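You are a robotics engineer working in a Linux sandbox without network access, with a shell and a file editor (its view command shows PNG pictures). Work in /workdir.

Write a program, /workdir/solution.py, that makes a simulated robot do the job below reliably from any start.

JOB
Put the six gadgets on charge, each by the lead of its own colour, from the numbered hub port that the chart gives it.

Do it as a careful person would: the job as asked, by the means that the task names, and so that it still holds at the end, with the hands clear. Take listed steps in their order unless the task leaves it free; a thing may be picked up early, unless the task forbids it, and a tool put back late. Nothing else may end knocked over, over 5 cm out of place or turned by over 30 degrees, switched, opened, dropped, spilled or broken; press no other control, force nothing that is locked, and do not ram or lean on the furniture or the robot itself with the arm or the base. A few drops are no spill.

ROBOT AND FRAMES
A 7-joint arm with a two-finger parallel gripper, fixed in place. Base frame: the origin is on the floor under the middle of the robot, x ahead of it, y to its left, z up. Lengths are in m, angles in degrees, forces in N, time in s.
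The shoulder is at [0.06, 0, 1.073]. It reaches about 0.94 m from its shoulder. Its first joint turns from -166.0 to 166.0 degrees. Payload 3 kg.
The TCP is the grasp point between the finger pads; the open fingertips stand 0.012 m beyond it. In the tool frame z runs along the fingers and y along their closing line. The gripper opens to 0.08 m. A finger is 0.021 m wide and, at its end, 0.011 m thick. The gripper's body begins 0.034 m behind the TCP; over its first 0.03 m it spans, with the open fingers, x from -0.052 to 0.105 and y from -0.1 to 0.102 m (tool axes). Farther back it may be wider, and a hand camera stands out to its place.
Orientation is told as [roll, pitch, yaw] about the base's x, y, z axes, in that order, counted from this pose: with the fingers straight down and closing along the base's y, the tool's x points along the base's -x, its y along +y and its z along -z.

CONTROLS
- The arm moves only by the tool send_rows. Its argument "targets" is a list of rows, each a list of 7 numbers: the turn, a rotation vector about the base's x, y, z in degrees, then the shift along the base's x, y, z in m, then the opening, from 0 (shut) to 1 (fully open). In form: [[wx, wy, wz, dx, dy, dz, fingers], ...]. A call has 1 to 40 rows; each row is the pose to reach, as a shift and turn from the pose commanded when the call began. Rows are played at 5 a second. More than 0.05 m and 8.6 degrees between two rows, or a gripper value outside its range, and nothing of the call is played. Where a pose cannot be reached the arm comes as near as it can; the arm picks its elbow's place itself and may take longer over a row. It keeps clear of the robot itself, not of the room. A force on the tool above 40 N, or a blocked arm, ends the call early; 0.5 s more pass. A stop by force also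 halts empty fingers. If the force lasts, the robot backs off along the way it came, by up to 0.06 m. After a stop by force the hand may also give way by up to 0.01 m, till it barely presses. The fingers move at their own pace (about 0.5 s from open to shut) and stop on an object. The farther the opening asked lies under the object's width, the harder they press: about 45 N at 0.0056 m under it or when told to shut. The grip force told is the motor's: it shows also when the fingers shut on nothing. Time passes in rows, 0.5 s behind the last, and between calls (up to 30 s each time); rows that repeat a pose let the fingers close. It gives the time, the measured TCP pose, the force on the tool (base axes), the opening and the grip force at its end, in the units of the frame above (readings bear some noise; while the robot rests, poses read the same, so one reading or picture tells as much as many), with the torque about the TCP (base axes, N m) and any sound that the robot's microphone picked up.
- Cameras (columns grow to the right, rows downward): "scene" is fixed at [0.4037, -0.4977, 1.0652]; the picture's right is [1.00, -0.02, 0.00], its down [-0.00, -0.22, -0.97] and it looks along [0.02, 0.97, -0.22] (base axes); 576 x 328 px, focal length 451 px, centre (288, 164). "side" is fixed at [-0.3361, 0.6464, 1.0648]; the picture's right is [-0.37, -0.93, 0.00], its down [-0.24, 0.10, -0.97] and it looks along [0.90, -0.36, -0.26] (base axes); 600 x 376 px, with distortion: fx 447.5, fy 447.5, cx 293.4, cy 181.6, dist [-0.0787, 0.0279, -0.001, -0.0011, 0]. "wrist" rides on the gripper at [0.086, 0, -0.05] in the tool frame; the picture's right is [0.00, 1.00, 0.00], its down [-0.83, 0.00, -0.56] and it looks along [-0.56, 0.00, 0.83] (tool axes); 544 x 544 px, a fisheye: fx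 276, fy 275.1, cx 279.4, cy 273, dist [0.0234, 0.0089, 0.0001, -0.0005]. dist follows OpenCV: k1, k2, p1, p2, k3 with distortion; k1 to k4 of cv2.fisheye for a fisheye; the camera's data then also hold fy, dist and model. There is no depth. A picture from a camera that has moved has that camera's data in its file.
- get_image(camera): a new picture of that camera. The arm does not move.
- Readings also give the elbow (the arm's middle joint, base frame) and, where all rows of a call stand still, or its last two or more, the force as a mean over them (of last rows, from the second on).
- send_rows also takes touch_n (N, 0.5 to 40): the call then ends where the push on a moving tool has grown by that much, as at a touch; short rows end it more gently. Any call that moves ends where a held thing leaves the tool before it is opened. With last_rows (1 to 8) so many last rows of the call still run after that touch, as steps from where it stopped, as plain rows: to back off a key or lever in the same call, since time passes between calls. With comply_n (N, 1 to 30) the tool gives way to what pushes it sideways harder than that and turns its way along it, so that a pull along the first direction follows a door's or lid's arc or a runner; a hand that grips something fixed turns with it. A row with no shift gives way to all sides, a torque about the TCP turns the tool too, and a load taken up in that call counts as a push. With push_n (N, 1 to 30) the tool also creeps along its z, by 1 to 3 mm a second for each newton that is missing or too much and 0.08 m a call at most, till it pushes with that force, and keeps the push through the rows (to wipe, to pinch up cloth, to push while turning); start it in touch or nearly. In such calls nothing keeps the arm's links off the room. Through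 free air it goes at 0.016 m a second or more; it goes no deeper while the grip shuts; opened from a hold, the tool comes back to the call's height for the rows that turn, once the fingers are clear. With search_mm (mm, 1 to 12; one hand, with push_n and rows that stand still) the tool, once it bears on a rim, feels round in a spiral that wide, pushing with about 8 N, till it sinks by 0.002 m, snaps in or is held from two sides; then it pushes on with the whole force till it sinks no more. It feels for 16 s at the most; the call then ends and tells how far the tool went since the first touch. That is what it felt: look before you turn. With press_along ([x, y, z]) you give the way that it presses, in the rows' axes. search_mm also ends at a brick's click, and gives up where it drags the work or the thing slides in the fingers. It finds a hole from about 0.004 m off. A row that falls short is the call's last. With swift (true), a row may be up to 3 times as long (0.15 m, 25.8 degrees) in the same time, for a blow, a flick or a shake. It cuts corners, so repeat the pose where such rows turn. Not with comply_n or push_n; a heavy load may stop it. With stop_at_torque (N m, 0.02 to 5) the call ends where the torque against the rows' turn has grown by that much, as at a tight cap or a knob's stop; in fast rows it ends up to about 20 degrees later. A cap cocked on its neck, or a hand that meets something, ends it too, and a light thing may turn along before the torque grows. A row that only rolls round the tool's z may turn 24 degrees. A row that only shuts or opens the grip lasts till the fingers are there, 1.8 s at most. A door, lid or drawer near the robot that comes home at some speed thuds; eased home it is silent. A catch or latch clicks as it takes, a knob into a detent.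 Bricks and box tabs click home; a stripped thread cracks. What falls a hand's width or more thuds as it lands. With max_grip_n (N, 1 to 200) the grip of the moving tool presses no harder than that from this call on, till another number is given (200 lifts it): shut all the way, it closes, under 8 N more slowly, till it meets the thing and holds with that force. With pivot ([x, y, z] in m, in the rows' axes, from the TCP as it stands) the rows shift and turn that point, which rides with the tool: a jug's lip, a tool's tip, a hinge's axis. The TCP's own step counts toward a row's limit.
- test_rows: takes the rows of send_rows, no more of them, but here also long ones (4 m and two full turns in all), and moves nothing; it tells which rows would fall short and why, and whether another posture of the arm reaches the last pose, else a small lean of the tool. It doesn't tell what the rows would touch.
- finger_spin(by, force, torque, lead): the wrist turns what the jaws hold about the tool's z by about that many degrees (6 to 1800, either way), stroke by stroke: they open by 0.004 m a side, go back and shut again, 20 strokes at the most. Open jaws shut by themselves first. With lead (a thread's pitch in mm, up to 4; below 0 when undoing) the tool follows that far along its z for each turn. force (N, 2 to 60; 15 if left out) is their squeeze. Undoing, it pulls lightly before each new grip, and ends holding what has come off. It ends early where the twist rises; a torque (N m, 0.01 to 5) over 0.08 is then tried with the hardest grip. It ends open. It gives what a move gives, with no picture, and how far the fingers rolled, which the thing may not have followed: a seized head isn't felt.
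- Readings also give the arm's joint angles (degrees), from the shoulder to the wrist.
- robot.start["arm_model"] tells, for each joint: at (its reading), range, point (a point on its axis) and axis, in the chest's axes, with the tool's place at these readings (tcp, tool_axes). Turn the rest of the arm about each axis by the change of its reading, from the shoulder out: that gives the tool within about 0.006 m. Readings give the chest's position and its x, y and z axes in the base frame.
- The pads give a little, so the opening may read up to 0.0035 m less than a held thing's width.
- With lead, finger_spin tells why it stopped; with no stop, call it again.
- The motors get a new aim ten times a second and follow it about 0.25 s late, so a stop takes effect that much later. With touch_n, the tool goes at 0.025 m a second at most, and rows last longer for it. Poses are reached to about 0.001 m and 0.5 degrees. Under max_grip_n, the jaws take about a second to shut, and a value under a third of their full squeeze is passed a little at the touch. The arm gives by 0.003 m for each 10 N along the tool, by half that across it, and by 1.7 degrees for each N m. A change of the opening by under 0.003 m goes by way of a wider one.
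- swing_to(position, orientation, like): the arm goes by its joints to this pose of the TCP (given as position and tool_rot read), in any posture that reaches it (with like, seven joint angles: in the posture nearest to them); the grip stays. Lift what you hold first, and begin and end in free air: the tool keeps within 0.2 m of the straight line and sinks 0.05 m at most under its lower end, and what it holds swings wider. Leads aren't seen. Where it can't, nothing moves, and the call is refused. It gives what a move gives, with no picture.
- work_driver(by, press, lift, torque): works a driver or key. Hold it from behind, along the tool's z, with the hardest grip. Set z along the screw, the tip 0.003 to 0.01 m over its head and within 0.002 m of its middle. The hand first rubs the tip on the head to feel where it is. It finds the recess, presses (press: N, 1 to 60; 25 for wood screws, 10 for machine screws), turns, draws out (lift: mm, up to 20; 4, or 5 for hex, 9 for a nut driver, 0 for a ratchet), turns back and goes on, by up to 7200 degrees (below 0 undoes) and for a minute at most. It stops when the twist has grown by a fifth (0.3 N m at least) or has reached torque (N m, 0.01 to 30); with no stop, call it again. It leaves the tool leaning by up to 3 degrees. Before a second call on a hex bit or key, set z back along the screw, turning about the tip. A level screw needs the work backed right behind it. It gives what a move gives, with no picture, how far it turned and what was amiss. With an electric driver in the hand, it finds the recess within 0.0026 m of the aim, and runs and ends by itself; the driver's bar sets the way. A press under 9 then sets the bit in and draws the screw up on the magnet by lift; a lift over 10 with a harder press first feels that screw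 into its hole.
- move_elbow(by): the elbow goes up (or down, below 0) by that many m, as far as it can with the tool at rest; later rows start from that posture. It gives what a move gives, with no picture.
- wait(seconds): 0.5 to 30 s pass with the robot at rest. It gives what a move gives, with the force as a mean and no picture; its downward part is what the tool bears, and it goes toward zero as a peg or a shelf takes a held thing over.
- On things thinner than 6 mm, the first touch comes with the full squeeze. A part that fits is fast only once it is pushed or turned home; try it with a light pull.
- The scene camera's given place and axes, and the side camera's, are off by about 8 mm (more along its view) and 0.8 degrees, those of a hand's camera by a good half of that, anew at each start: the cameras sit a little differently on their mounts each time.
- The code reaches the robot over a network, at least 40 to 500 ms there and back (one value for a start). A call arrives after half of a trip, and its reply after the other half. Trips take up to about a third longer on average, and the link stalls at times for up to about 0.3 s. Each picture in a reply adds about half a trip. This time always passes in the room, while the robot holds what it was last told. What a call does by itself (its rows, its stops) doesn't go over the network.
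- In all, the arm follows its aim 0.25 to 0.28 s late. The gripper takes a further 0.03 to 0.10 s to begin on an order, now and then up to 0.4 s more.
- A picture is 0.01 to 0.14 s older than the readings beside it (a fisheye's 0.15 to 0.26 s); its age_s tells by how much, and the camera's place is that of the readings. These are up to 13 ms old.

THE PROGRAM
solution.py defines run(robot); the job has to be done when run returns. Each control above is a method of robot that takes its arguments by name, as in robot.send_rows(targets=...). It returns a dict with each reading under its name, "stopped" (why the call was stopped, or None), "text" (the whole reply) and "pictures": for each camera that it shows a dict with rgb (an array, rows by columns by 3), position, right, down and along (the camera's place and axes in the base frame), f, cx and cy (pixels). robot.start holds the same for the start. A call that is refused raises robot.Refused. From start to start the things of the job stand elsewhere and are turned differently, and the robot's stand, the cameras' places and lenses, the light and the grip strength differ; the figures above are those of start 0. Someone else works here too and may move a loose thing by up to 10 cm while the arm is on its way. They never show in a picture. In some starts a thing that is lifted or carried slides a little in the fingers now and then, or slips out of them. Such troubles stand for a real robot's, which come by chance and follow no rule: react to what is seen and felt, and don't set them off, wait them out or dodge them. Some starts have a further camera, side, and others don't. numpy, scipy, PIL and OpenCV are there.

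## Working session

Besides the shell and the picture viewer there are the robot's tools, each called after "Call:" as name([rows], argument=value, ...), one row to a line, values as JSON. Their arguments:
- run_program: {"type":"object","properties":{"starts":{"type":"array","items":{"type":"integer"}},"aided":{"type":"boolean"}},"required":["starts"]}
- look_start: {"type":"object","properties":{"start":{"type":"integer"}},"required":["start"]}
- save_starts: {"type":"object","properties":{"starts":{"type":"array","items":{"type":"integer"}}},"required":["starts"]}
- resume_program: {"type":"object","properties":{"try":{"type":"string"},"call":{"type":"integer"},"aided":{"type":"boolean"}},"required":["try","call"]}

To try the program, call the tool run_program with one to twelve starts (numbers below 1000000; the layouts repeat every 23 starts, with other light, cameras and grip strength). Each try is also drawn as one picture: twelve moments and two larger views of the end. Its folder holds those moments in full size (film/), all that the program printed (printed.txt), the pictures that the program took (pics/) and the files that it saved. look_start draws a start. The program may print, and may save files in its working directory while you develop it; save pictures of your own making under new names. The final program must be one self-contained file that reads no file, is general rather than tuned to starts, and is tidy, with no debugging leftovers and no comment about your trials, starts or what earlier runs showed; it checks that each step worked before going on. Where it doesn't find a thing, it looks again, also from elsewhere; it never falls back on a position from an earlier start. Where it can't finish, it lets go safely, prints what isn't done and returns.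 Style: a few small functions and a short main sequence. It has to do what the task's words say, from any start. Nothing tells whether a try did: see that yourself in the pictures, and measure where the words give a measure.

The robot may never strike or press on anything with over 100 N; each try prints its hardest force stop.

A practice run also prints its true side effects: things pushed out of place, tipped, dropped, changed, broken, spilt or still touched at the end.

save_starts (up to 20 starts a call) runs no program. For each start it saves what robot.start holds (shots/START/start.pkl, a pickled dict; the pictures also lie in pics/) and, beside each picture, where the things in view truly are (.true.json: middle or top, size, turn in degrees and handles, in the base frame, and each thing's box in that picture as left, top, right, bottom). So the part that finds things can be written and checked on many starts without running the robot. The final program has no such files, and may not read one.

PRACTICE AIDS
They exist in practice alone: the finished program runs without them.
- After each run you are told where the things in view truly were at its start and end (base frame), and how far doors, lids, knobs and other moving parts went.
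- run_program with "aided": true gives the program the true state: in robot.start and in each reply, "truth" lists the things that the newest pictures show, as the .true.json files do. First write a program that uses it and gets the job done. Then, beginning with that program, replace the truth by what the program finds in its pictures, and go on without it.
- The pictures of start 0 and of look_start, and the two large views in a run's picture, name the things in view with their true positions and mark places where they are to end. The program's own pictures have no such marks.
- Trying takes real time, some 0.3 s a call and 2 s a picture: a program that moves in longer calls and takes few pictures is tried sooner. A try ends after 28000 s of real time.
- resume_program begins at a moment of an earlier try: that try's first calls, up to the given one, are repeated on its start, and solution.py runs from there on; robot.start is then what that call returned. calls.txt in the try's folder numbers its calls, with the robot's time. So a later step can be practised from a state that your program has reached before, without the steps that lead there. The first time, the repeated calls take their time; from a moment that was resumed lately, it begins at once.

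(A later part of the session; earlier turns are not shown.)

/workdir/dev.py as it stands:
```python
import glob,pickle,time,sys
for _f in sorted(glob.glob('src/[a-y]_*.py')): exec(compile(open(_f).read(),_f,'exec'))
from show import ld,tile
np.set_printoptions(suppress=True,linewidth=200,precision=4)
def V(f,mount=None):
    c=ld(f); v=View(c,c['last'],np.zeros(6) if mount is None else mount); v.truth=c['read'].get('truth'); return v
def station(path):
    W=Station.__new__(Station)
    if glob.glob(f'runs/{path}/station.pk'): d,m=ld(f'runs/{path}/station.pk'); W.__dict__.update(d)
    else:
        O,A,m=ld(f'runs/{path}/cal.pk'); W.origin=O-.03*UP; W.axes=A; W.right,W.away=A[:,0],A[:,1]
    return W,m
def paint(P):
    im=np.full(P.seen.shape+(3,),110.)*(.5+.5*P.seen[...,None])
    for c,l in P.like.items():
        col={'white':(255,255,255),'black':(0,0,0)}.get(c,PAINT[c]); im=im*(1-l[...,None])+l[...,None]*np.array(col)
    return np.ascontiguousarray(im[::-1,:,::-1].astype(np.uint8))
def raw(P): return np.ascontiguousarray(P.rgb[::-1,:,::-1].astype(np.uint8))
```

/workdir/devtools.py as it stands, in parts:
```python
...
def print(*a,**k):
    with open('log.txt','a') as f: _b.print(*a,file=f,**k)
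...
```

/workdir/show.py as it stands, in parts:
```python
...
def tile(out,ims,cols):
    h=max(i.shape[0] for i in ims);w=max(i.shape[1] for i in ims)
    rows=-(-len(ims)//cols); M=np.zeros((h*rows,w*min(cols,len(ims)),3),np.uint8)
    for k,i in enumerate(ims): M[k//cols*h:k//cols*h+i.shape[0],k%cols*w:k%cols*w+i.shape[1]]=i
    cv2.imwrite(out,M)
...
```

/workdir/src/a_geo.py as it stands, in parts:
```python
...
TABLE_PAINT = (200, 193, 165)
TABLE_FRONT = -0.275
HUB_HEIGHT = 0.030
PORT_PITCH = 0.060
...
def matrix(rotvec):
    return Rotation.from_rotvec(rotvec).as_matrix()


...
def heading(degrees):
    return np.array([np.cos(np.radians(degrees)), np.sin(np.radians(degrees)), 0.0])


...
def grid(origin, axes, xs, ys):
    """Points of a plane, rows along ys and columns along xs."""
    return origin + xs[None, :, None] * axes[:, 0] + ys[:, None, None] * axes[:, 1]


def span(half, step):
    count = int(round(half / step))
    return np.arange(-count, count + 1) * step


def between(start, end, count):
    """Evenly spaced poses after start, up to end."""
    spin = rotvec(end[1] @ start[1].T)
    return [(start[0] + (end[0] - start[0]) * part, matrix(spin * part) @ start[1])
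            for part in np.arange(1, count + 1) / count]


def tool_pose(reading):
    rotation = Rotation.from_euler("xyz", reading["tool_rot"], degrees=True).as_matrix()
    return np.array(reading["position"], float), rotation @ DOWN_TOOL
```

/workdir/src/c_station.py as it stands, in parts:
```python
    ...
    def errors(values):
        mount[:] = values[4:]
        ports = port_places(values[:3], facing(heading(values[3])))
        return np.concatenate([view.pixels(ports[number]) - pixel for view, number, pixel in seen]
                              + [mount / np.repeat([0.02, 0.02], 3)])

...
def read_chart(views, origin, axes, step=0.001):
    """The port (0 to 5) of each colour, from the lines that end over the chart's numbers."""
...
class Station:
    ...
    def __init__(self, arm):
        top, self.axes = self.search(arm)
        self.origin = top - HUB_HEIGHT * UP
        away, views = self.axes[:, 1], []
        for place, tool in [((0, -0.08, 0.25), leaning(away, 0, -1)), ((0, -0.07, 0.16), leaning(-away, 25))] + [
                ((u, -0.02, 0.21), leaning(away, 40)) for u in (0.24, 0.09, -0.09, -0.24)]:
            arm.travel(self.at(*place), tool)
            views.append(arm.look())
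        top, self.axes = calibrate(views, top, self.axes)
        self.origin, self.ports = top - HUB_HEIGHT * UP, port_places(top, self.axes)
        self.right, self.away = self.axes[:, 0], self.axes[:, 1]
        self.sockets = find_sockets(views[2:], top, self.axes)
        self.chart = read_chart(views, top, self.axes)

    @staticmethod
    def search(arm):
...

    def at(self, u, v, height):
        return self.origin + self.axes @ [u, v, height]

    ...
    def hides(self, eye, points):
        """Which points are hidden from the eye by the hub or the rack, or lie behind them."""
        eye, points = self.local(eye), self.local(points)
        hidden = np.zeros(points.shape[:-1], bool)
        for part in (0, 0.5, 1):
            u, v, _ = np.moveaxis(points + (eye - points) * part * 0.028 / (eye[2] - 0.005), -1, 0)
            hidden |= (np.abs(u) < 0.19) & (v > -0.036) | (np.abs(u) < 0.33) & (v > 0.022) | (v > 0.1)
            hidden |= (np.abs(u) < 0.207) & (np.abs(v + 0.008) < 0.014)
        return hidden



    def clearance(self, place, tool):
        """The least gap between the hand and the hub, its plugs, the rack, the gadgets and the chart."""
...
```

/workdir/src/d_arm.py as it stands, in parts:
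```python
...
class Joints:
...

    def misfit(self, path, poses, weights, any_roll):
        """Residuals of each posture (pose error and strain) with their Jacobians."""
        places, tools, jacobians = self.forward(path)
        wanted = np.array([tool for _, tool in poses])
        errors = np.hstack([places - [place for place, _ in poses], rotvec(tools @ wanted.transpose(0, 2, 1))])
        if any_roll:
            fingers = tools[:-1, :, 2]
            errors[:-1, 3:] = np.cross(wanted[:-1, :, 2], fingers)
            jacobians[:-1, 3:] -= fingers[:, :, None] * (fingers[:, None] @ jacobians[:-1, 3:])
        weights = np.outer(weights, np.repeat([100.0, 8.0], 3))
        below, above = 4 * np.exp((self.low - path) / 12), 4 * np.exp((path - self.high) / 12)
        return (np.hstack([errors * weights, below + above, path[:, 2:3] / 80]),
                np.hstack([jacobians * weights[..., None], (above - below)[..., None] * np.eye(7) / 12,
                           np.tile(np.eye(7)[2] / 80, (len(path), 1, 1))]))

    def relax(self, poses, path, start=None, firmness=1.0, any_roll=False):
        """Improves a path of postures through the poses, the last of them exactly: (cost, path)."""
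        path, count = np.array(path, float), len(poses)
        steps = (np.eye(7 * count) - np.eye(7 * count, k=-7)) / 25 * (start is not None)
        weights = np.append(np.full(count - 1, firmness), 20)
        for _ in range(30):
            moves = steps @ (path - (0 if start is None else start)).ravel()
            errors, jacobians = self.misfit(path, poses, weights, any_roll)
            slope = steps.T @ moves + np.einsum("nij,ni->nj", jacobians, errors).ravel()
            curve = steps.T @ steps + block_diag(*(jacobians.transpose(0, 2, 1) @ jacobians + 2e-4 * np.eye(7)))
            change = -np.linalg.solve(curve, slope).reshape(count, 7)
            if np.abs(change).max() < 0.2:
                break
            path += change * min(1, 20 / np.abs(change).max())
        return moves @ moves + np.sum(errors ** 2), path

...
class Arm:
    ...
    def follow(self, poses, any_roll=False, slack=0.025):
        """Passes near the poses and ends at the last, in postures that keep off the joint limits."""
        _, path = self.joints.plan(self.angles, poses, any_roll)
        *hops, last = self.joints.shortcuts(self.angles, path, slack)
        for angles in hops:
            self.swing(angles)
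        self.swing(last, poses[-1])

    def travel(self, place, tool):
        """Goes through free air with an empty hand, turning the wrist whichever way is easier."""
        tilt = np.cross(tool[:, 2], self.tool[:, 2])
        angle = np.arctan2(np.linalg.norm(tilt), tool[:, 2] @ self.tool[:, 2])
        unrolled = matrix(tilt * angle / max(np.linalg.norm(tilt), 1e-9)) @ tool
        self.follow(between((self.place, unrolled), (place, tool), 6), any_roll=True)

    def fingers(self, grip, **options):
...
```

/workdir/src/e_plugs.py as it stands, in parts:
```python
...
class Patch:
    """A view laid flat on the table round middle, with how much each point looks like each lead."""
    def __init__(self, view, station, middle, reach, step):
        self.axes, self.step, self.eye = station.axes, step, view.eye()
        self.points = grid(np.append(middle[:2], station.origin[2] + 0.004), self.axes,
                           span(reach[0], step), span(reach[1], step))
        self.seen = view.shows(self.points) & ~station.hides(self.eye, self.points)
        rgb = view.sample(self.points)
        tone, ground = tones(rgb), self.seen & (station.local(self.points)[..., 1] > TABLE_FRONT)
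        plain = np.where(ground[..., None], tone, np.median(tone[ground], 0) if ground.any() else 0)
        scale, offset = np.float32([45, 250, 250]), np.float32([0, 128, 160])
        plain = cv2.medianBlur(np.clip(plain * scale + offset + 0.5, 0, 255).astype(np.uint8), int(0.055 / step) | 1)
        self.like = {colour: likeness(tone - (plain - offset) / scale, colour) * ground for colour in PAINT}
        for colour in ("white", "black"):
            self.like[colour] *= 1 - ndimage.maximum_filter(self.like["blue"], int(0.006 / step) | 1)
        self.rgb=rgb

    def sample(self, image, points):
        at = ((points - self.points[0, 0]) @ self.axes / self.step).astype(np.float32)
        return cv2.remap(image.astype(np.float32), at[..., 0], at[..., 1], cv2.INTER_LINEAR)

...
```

```bash
cd /workdir && cat t2.py show.py && ls runs runs/014_start6 runs/014_start6/* | head -80 && cat runs/014_start*/log.txt | head -120
```

```text
import os; os.environ['OPENBLAS_NUM_THREADS']='1'
exec(open('dev.py').read())
import json
def draw(P,im,p,col):
    f=lambda q:(int(round(((q-P.points[0,0])@P.axes)[0]/P.step)),im.shape[0]-1-int(round(((q-P.points[0,0])@P.axes)[1]/P.step)))
    cv2.line(im,f(p.middle),f(p.middle+.025*p.pointing),(255,0,255),1)
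    cv2.putText(im,f'{p.score*100:.0f}/{p.width*1000:.0f}',f(p.middle+.03*p.pointing-.015*P.axes[:,0]),0,.33,(255,255,0),1)
if __name__=='__main__':
  ims=[]
  for st in [0,3,6,20,21,22]:
    W,m=station(f'009_start{st}'); T=json.load(open(f'shots/{st}/pics/000_scene.true.json'))['things']
    T=[t for t in T if 'plug' in t['name']]
    for k in (1,8,9):
        v=V(f'runs/009_start{st}/00{k}_c.pkl',m); t0=time.time()
        P=Patch(v,W,W.at(0,-.14,0),(.4,.17),.001); im=paint(P); out=[]
        for c in PAINT:
            for p in P.plugs(c):
                draw(P,im,p,c)
                t=min(T,key=lambda t:np.linalg.norm(t['centre']-p.middle)); d=heading(t['yaw']+90); d*=np.sign(d@W.away)
                e=p.middle-(t['centre']-d*(.0045 if 'hub' in t['name'] else .0035))
                if np.linalg.norm(e)<.015: out.append(f"{c[:3]}{t['name'][0]} {p.score:.2f} w{p.width*1000:.0f} e{e@d*1000:.0f},{e@np.cross(UP,d)*1000:.0f} a{(azimuth(p.pointing)-azimuth(d)+180)%360-180:.0f}")
                else: out.append(f"{c[:3]}? {p.score:.2f} w{p.width*1000:.0f}")
        print(st,k,f'{time.time()-t0:.1f}s',' | '.join(out))
        if k in(1,8): ims.append(im)
  tile('v/a.png',ims,2)
import sys,cv2,pickle,numpy as np,glob
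def ld(f):
    return pickle.load(open(f,'rb'))
def show(out,files,scale=1,cols=2,crop=None):
    ims=[]
    for f in files:
        a=ld(f)['rgb'][...,::-1] if f.endswith('.pkl') else cv2.imread(f)
        if crop: a=a[crop[1]:crop[3],crop[0]:crop[2]]
        a=cv2.resize(a,None,fx=scale,fy=scale,interpolation=cv2.INTER_CUBIC)
        cv2.putText(a,f.split('/')[-1][:-4],(5,20),0,0.6,(0,255,255),2); ims.append(a)
    tile(out,ims,cols)
def tile(out,ims,cols):
    h=max(i.shape[0] for i in ims);w=max(i.shape[1] for i in ims)
    rows=-(-len(ims)//cols); M=np.zeros((h*rows,w*min(cols,len(ims)),3),np.uint8)
    for k,i in enumerate(ims): M[k//cols*h:k//cols*h+i.shape[0],k%cols*w:k%cols*w+i.shape[1]]=i
    cv2.imwrite(out,M)
if __name__=='__main__':
    a=sys.argv[1:]
    crop=None
    if a[3].startswith('crop='): crop=[int(x) for x in a.pop(3)[5:].split(',')]
    show(a[0],a[3:],float(a[1]),int(a[2]),crop)
runs/014_start6/000.pkl
runs/014_start6/001.pkl
runs/014_start6/002.pkl
runs/014_start6/003.pkl
runs/014_start6/004.pkl
runs/014_start6/005.pkl
runs/014_start6/006.pkl
runs/014_start6/007_ov.pkl
runs/014_start6/008_pre.pkl
runs/014_start6/009_laid.pkl
runs/014_start6/010_above.pkl
runs/014_start6/011_ov.pkl
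runs/014_start6/012_pre.pkl
runs/014_start6/013_taut.pkl
runs/014_start6/014_staged.pkl
runs/014_start6/015_ov.pkl
runs/014_start6/016_pre.pkl
runs/014_start6/017_taut.pkl
runs/014_start6/018_staged.pkl
runs/014_start6/019_ov.pkl
runs/014_start6/020_pre.pkl
runs/014_start6/021_taut.pkl
runs/014_start6/022_staged.pkl
runs/014_start6/023_ov.pkl
runs/014_start6/024_pre.pkl
runs/014_start6/025_taut.pkl
runs/014_start6/026_staged.pkl
runs/014_start6/027_ov.pkl
runs/014_start6/028_pre.pkl
runs/014_start6/029_over.pkl
runs/014_start6/030_above.pkl
runs/014_start6/031_end.pkl
runs/014_start6/032_end.pkl
runs/014_start6/calls.txt
runs/014_start6/film.png
runs/014_start6/log.txt
runs/014_start6/printed.txt
runs/014_start6/solution.py
runs/014_start6/station.pk

runs:
003_start0
004_start0
005_start0
006_start0
007_start0
008_start0
008_start1
008_start10
008_start13
008_start16
008_start2
008_start20
008_start21
008_start22
008_start3
008_start5
008_start6
009_start0
009_start20
009_start21
009_start22
009_start3
009_start6
010_start0
010_start21
010_start22
010_start6
011_start21
012_start21
013_start0
013_start20
013_start21
013_start22
013_start3
013_start6
014_start0
014_start20
014_start21
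014_start22
dz 0.0004738008150650952
  refine [ 257. -122.    4.] [-0.4 -1.2  0. ] dir -25 w 0.015 0.87 off 6 clear 0.067
  took green lean 45 # 31 touch h 16.7 h 16.8 w 0.0147 q [ 56.  44. -36. 123. 150.  32.  45.]
  roll -1 29 [  71.   34.  -27.  115.  144.   15. -133.]
  above hub plug [30. -1. 54.] yaw -2 tilt 1 z [38. 71.] [30.  0. 30.]
  touch [  1.  -12.9  25.6] None
  search # 44 6.7 s [ -0.9 -12.3  16.2] snap stopped in row 3: it sank and bears again, or is h [-0.5, 0.1, 1.7] hub plug [29. -0. 37.] yaw -1 tilt 2 z [21. 54.]
 free # 53 [ 128. -167.    4.] dir -159 w 0.011 0.79 | gadget plug [ 128. -171.    6.] yaw 25 tilt 81 z [-1. 14.]
  refine [ 125. -165.    4.] [-2.2  1.8  0. ] dir -157 w 0.013 0.9 off 0 clear 0.068
  took green lean 0 # 60 touch h 16.3 h 16.7 w 0.0116 q [ 38.  29.  -8. 136.  14.  15. -51.]
  taut at 0.35 [1.6, -0.1, -0.8] True
 free # 71 [  26. -262.    4.] dir -209 w 0.011 0.79 | gadget plug [  23. -266.    4.] yaw -30 tilt 90 z [0. 8.]
  refine [  27. -262.    4.] [0.5 0.7 0. ] dir -211 w 0.012 0.91 off 0 clear 0.153
  took green lean 0 # 79 touch h 12.9 h 13.0 w 0.0114 q [ 46.  21.  -4. 157.  21.   3.   8.]
  taut at 0.354 [1.1, 0.8, 0.3] True
Traceback (most recent call last):
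  File "solution.py", line 766, in run
    try: run2(robot)
         ~~~~^^^^^^^
  File "solution.py", line 776, in run2
    restage(arm,W,col,find_free(arm,W,col),a)
                      ~~~~~~~~~^^^^^^^^^^^
  File "solution.py", line 754, in find_free
    P=overview(arm,W,pu,.22); p=P.plugs(col)[0]; print(' free #',arm.robot.calls,(W.local(p.middle)*1000).round(),'dir',round(azimuth(p.pointing@W.axes)-90),'w',p.width,round(p.score,2),'|',tstr(tru(arm,'gadget plug',p.middle),W))
                                ~~~~~~~~~~~~^^^
IndexError: list index out of range

dz 0.0002690978213384376
  refine [  49. -111.    4.] [ 1.  -1.1  0. ] dir 7 w 0.015 0.88 off 0 clear 0.063
  took red lean 45 # 30 touch h 18.4 h 18.5 w 0.0147 q [ 30.  35. -10. 124. 128.  33.  29.]
  roll -1 26 [  62.   33.  -21.  114.  142.   15. -135.]
  above hub plug [-89.  -1.  55.] yaw 0 tilt 2 z [39. 72.] [-90.  -0.  30.]
  touch [ -0.7 -14.9  24.4] None
  search # 42 5.2 s [  1.  -15.   15.9] snap stopped in row 3: it sank and bears again, or is h [0.0, -0.9, -0.3] hub plug [-89.  -1.  38.] yaw 0 tilt 1 z [22. 55.]
 free # 51 [   2. -144.    4.] dir -165 w 0.008 0.77 | gadget plug [   3. -149.    7.] yaw -73 tilt 82 z [-1. 16.]
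  refine [  -1. -140.    4.] [-2.8  3.8  0. ] dir -165 w 0.008 0.89 off 0 clear 0.049
  took red lean 0 # 58 touch h 15.5 h 15.7 w 0.0116 q [ 33.  32.  -6. 130.  10.  19. -41.]
  taut at 0.36 [0.8, 0.8, 0.5] True
 free # 69 [ -91. -241.    4.] dir -179 w 0.012 0.8 | gadget plug [ -90. -246.    5.] yaw 2 tilt 86 z [0. 9.]
  refine [ -91. -240.    4.] [0.5 1.8 0. ] dir -179 w 0.012 0.9 off 0 clear 0.153
  took red lean 0 # 77 touch h 15.7 h 15.9 w 0.0119 q [ 49.  22. -10. 152.  27.   7. -33.]
  taut at 0.348 [0.3, 1.3, 0.0] True
 free # 88 [  -4. -250.    4.] dir -165 w 0.012 0.81 | gadget plug [  -4. -253.   10.] yaw 14 tilt 90 z [ 3. 17.]
  refine [  -7. -243.    4.] [-3.7  6.9  0. ] dir -167 w 0.013 0.84 off 0 clear 0.155
  took red lean 0 # 95 touch h 15.8 h 15.9 w 0.0136 q [ 26.  23.  -2. 149.   7.   8. -42.]
  taut at 0.346 [1.2, 0.3, -0.7] True
Traceback (most recent call last):
  File "solution.py", line 766, in run
    try: run2(robot)
         ~~~~^^^^^^^
  File "solution.py", line 776, in run2
    restage(arm,W,col,find_free(arm,W,col),a)
                      ~~~~~~~~~^^^^^^^^^^^
  File "solution.py", line 754, in find_free
    P=overview(arm,W,pu,.22); p=P.plugs(col)[0]; print(' free #',arm.robot.calls,(W.local(p.middle)*1000).round(),'dir',round(azimuth(p.pointing@W.axes)-90),'w',p.width,round(p.score,2),'|',tstr(tru(arm,'gadget plug',p.middle),W))
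                                ~~~~~~~~~~~~^^^
IndexError: list index out of range

dz 0.00030851607311987994
  refine [-174. -110.    4.] [ 0.4 -0.7  0. ] dir -3 w 0.016 0.88 off 0 clear 0.064
  took yellow lean 45 # 35 touch h 16.1 h 16.4 w 0.0152 q [  28.   45.   24.  112. -144.   26.  -43.]
  roll 1 20 [  61.   46.  -15.   93.  124.    5. -113.]
  above hub plug [-30.  -2.  52.] yaw 3 tilt 2 z [35. 68.] [-30.  -0.  30.]
  touch [ -0.1 -12.4  24.9] None
  search # 47 9.4 s [  0.3 -13.5  18.2] snap stopped in row 3: it sank and bears again, or is h [0.1, 0.4, -2.8] hub plug [-30.  -1.  38.] yaw 1 tilt 2 z [21. 54.]
 free # 55 [ -81. -130.    4.] dir -167 w 0.012 0.85 | gadget plug [ -78. -136.    7.] yaw 9 tilt 78 z [-1. 16.]
  refine [ -78. -137.    4.] [ 2.7 -6.1  0. ] dir -169 w 0.012 0.87 off 0 clear 0.019
  took yellow lean 0 # 64 touch h 12.2 h 12.2 w 0.0133 q [  32.   40.   13.  114.  -18.   28. -178.]
  taut at 0.36 [0.4, 0.2, 0.0] True
 free # 77 [ -31. -239.    4.] dir -151 w 0.012 0.85 | gadget plug [ -28. -243.    9.] yaw 29 tilt 91 z [ 3. 15.]
  refine [ -34. -234.    4.] [-3.1  5.1  0. ] dir -151 w 0.013 0.91 off 0 clear 0.13
  took yellow lean 0 # 84 touch h 13.0 h 13.0 w 0.0129 q [ 39.  30.   2. 134.  -2.  16. -32.]
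  taut at 0.347 [1.0, 1.4, -0.6] True
 free # 95 [  65. -247.    4.] dir -143 w 0.012 0.75 | gadget plug [  68. -251.    4.] yaw 36 tilt 90 z [0. 8.]
  refine [  64. -247.    4.] [-1.2  0.3  0. ] dir -145 w 0.013 0.9 off 0 clear 0.128
  took yellow lean 0 # 102 touch h 15.8 h 16.0 w 0.0118 q [ 29.  30.   0. 134.  -2.  17. -48.]
  taut at 0.352 [0.9, 1.0, 0.8] True
 free # 113 [-118. -250.    4.] dir -183 w 0.011 0.82 | gadget plug [-117. -255.    4.] yaw -2 tilt 90 z [0. 9.]
  refine [-117. -248.    4.] [0.3 1.3 0. ] dir -183 w 0.013 0.9 off 0 clear 0.16
  took yellow lean 0 # 120 touch h 13.2 h 13.2 w 0.0118 q [ 49.  29.   1. 137.  -1.  15.   9.]
  taut at 0.354 [0.5, 0.5, -0.5] True
 free # 131 [ -31. -246.    4.] dir -147 w 0.012 0.84 | gadget plug [ -27. -249.    9.] yaw 34 tilt 88 z [ 2. 16.]
  refine [ -31. -245.    4.] [-0.5  1.1  0. ] dir -147 w 0.013 0.89 off 0 clear 0.069
  took yellow lean 45 # 138 touch h 16.3 h 16.4 w 0.0138 q [ 46.  44.   2. 104. -23.  75. -15.]
over # 141 t 229.9 [0.704, 0.4667, 0.8983] [0.2, -45.0, 44.7] F [0.3, -0.4, -0.5] w 0.0138 q [ 22.  47.  15.  96.  -4.  -5. -12.] 
  above gadget plug [ 52.  60. 128.] yaw -27 tilt 1 z [113. 143.] [ 52.6  64.4 108.4]
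  touch [ -1.2 -12.2  25. ] None
  search # 146 17.2 s [ -1.  -12.7  24.1] None  [2.4, -0.6, 8.0] gadget plug [ 52.  61. 123.] yaw -24 tilt 7 z [107. 138.]
dz -0.000263252764741595
  refine [ 34. -94.   4.] [-0.3 -0.5  0. ] dir 2 w 0.015 0.87 off 0 clear 0.05
  took red lean 45 # 32 touch h 17.0 h 17.0 w 0.0147 q [ -5.  35. -16. 127. 139.  32.  28.]
  roll -1 31 [  22.   32.  -26.  118.  143.   16. -135.]
  above hub plug [-92.  -2.  52.] yaw -0 tilt 2 z [36. 69.] [-90.   0.  30.]
  touch [  0.  -13.   24.5] None
  search # 44 8.2 s [ -0.8 -15.6  18.7] None stopped in row 3: it sank and bears again, or is h [0.2, 0.7, -0.8] hub plug [-91.  -2.  39.] yaw 1 tilt 5 z [22. 56.]
Traceback (most recent call last):
  File "solution.py", line 766, in run
    try: run2(robot)
         ~~~~^^^^^^^
  File "solution.py", line 774, in run2
    hub_end(arm,W,col)
    ~~~~~~~^^^^^^^^^^^
  File "solution.py", line 750, in hub_end
    if not insert(arm,W,port,off,.0265,'hub plug'): raise Trouble('no snap')
                                                    ^^^^^^^^^^^^^^^^^^^^^^^^
<run_path>.Trouble: no snap

dz 0.00035750173885173986
  refine [-28. -73.   4.] [ 1.3 -1.1  0. ] dir -5 w 0.014 0.7 off 0 clear 0.026
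  took white lean 45 # 32 touch h 18.0 h 18.0 w 0.0147 q [ 80.  50. -39. 115. 151.  26.  56.]
    REFUSED # 35 swing_to it found no way there; nothing moved [ 58. -11. -13. 138. 115.  -4.  61.] [ 43. -14.  -8. 144.  83.   5.  29.]
  roll -1 18 [  29.   42.   -4.   98.  103.   15. -115.]
  above hub plug [150.  -2.  54.] yaw 0 tilt 2 z [37. 70.] [150.  -0.  30.]
  touch [  0.7 -13.5  25.1] None
  search # 46 3.4 s [  1.2 -14.   17.7] snap stopped in row 3: it sank and bears again, or is h [0.6, -0.2, -1.5] hub plug [151.  -1.  38.] yaw 0 tilt 2 z [22. 55.]
 free # 53 [ 187. -123.    4.] dir -189 w 0.012 0.83 | gadget plug [ 186. -127.    4.] yaw -10 tilt 90 z [0. 8.]
  refine [ 187. -121.    4.] [-0.3  1.7  0. ] dir -191 w 0.013 0.9 off 0 clear 0.03
  took white lean 0 # 60 touch h 12.2 h 12.3 w 0.0118 q [ 24.  45.  -8. 104.  10.  32. -24.]
  taut at 0.343 [0.4, 2.5, -1.2] True
 free # 71 [ 144. -248.    4.] dir -175 w 0.01 0.78 | gadget plug [ 145. -251.    8.] yaw 2 tilt 89 z [ 0. 16.]
```

View /workdir/start0/pics/000_scene.png

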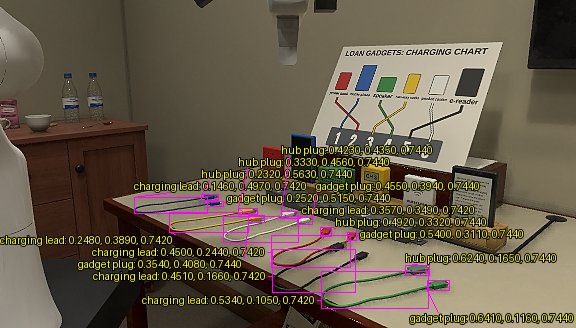

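```bash
cd /workdir && cat > t3.py <<'E'
import os; os.environ['OPENBLAS_NUM_THREADS']='1'
exec(open('dev.py').read())
ims=[]
for st in [0,3,6,20,21,22]:
    W,m=station(f'014_start{st}'); f=sorted(glob.glob(f'runs/014_start{st}/*_ov.pkl'))[0]
    v=V(f,m); P=Patch(v,W,W.at(0,-.13,0),(.42,.19),.001); ims.append(raw(P))
tile('v/a.png',ims,2)
E
python3 t3.py
```

```text
(no output)
```

View /workdir/v/a.png

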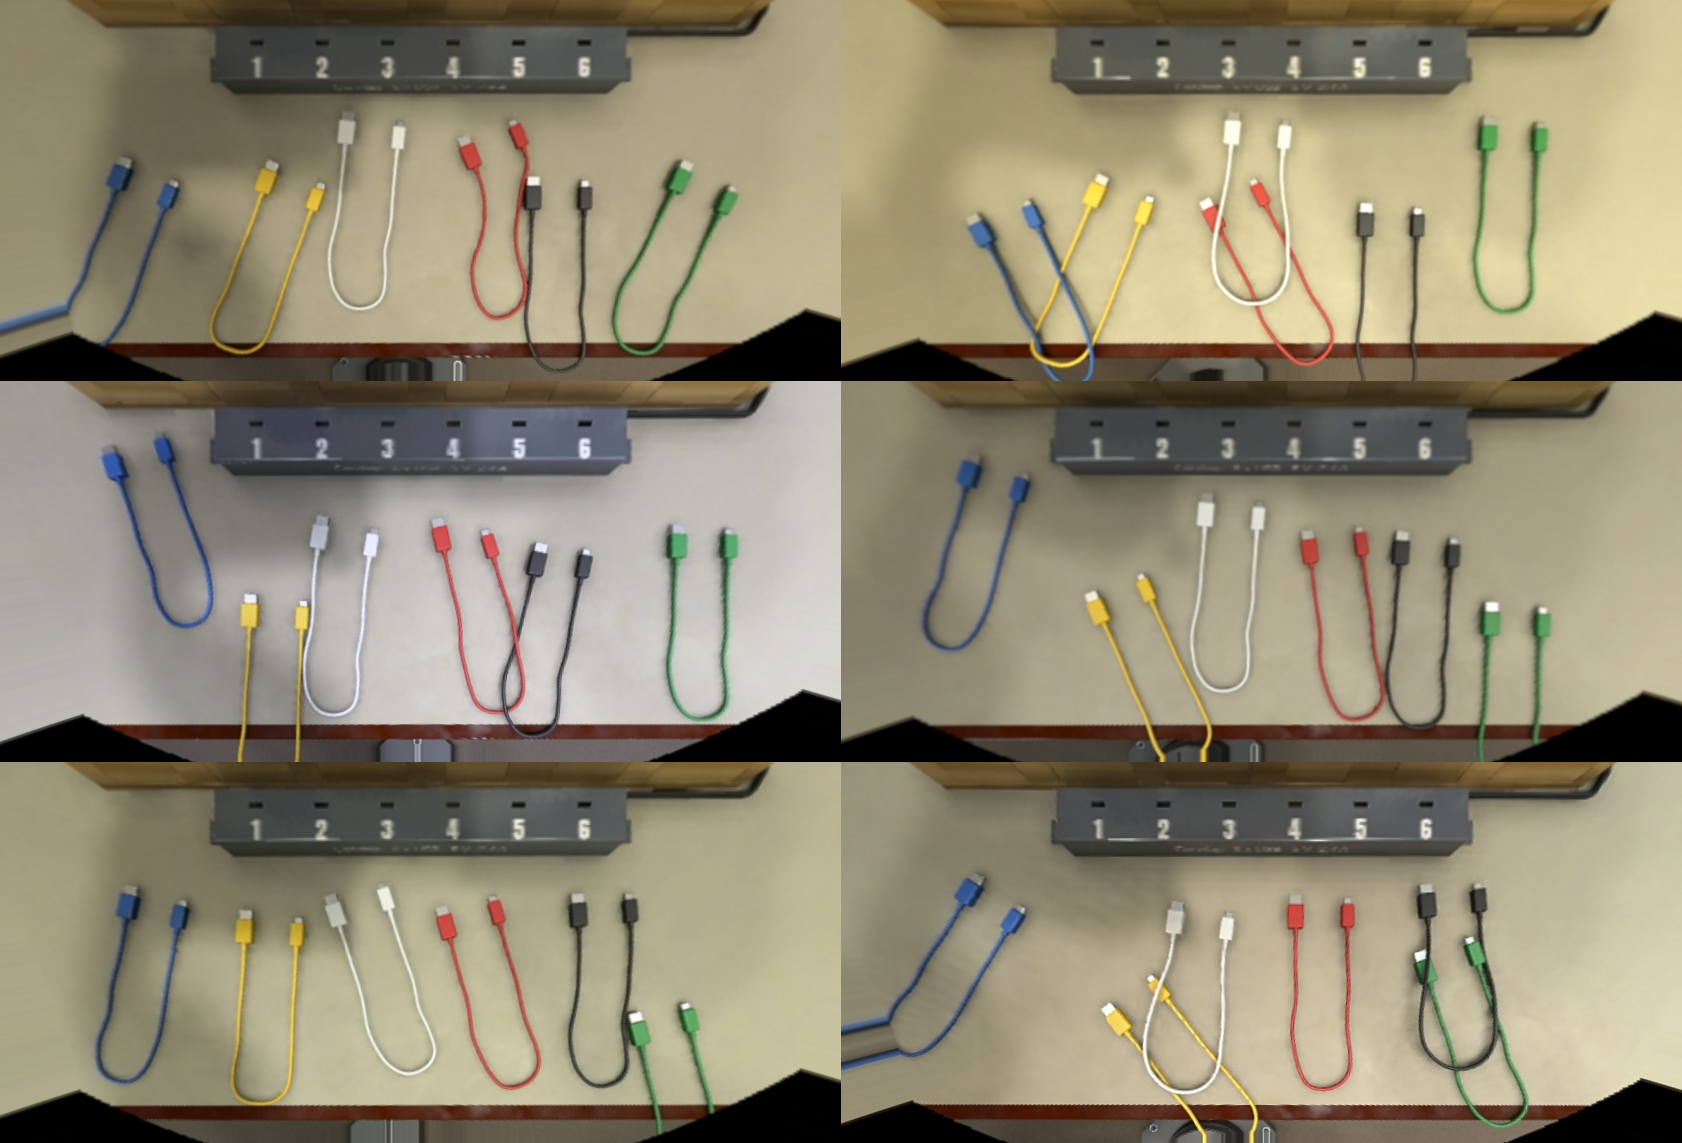

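```bash
cd /workdir && python3 - <<'E'
import re
def sub(f,a,b,n=1):
    s=open(f).read(); assert a in s,(f,a); open(f,'w').write(s.replace(a,b) if n==0 else s.replace(a,b,n))
# mark dev lines
for f in ['src/a_geo.py','src/c_station.py','src/e_plugs.py']:
    L=open(f).read().split('\n'); open(f,'w').write('\n'.join(l+'  #D' if ('DEBUG' in l or 'self.rgb=rgb' in l) and not l.endswith('#D') else l for l in L))
sub('src/a_geo.py','TABLE_FRONT = -0.275\n','')
sub('src/e_plugs.py','> TABLE_FRONT)','> station.front + 0.002)')
sub('src/c_station.py','''        self.chart = read_chart(views, top, self.axes)
''','''        self.chart = read_chart(views, top, self.axes)
        self.front = self.table_front(views[0])
''')
sub('src/c_station.py','''    def at(self, u, v, height):''','''    def table_front(self, view):
        """Where the light table top ends towards the robot."""
        vs = span(0.1, 0.001) - 0.25
        light = np.median(view.sample(grid(self.origin, self.axes, span(0.2, 0.005), vs), view.light), 1)
        return vs[light < 0.7 * np.median(light[-80:])].max(initial=vs[0])

    def at(self, u, v, height):''')
sub('src/c_station.py','return hidden\n\n\n\n','return hidden\n\n')
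# free roll for the first poses only
s=open('src/d_arm.py').read()
s=s.replace('''        if any_roll:
            fingers = tools[:-1, :, 2]
            errors[:-1, 3:] = np.cross(wanted[:-1, :, 2], fingers)
            jacobians[:-1, 3:] -= fingers[:, :, None] * (fingers[:, None] @ jacobians[:-1, 3:])
''','''        fingers = tools[:loose, :, 2]
        errors[:loose, 3:] = np.cross(wanted[:loose, :, 2], fingers)
        jacobians[:loose, 3:] -= fingers[:, :, None] * (fingers[:, None] @ jacobians[:loose, 3:])
''').replace('any_roll=False','loose=0')
s=s.replace('''        tilt = np.cross(tool[:, 2], self.tool[:, 2])
        angle = np.arctan2(np.linalg.norm(tilt), tool[:, 2] @ self.tool[:, 2])
        unrolled = matrix(tilt * angle / max(np.linalg.norm(tilt), 1e-9)) @ tool
        self.follow(between((self.place, unrolled), (place, tool), 6), any_roll=True)
''','''        self.follow(unrolled((self.place, self.tool), (place, tool), 6), loose=5)
''').replace('any_roll','loose')
s=s.replace('"""Residuals of each posture (pose error and strain) with their Jacobians."""','"""Residuals (pose error and strain) and their Jacobians; the first loose poses may have any roll."""')
open('src/d_arm.py','w').write(s)
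sub('src/a_geo.py','''def tool_pose(reading):''','''def unrolled(start, end, count):
    """Like between, but only the fingers' direction changes on the way; the roll is that of the end."""
    tilt = np.cross(end[1][:, 2], start[1][:, 2])
    angle = np.arctan2(np.linalg.norm(tilt), end[1][:, 2] @ start[1][:, 2])
    return between((start[0], matrix(tilt * angle / max(np.linalg.norm(tilt), 1e-9)) @ end[1]), end, count)


def tool_pose(reading):''')
sub('dev.py','    return W,m','    if not hasattr(W,"front"): W.front=-.283\n    return W,m')
E
cat > t3.py <<'E'
import os; os.environ['OPENBLAS_NUM_THREADS']='1'
exec(open('dev.py').read())
def covering(P):
    out={}
    for colour,like in P.like.items():
        like=like.astype(np.float32); bridge=np.zeros_like(like)
        for half in (6,10):
          for b in range(0,180,15):
            s=heading(b)[:2]*half
            sh=lambda k:cv2.warpAffine(like,np.float32([[1,0,k*s[0]],[0,1,k*s[1]]]),like.shape[::-1])
            bridge=np.maximum(bridge,np.min([sh(k) for k in (-1.5,-1,1,1.5)],0))
        for other,l2 in P.like.items():
            if other!=colour: out[other,colour]=np.sum(np.clip(np.minimum(bridge,l2)-2*like-.3,0,1))
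    return out
ims=[]
for st in [0,3,6,20,21,22]:
    W,m=station(f'014_start{st}'); f=sorted(glob.glob(f'runs/014_start{st}/*_ov.pkl'))[0]
    v=V(f,m); print(st,W.table_front(v)); P=Patch(v,W,W.at(0,-.13,0),(.42,.17),.001); ims.append(paint(P)); t=time.time()
    print({k:round(float(x),1) for k,x in covering(P).items() if x>.05},time.time()-t)
tile('v/a.png',ims,2)
E
python3 t3.py
```

```text
0 -0.28400000000000003
{('black', 'green'): 1.2, ('white', 'blue'): 0.1, ('red', 'black'): 1.0, ('green', 'black'): 0.9} 1.542487621307373
3 -0.28500000000000003
{('white', 'red'): 25.5, ('blue', 'yellow'): 1.3, ('red', 'white'): 5.6, ('black', 'white'): 0.1, ('green', 'black'): 0.5} 1.280942678451538
6 -0.28500000000000003
{('black', 'red'): 3.4, ('black', 'yellow'): 0.3, ('black', 'green'): 1.1, ('yellow', 'white'): 0.6, ('red', 'black'): 7.4, ('green', 'black'): 1.8, ('white', 'black'): 0.1} 1.2971513271331787
20 -0.28500000000000003
{('black', 'green'): 0.5, ('green', 'black'): 1.2} 1.40653395652771
21 -0.28400000000000003
{('black', 'yellow'): 0.2, ('black', 'green'): 1.8, ('green', 'black'): 2.4} 1.4766745567321777
22 -0.28400000000000003
{('white', 'yellow'): 14.2, ('black', 'green'): 14.2, ('yellow', 'white'): 1.1, ('black', 'white'): 1.1, ('green', 'black'): 10.9, ('white', 'black'): 0.8} 1.5053017139434814
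```

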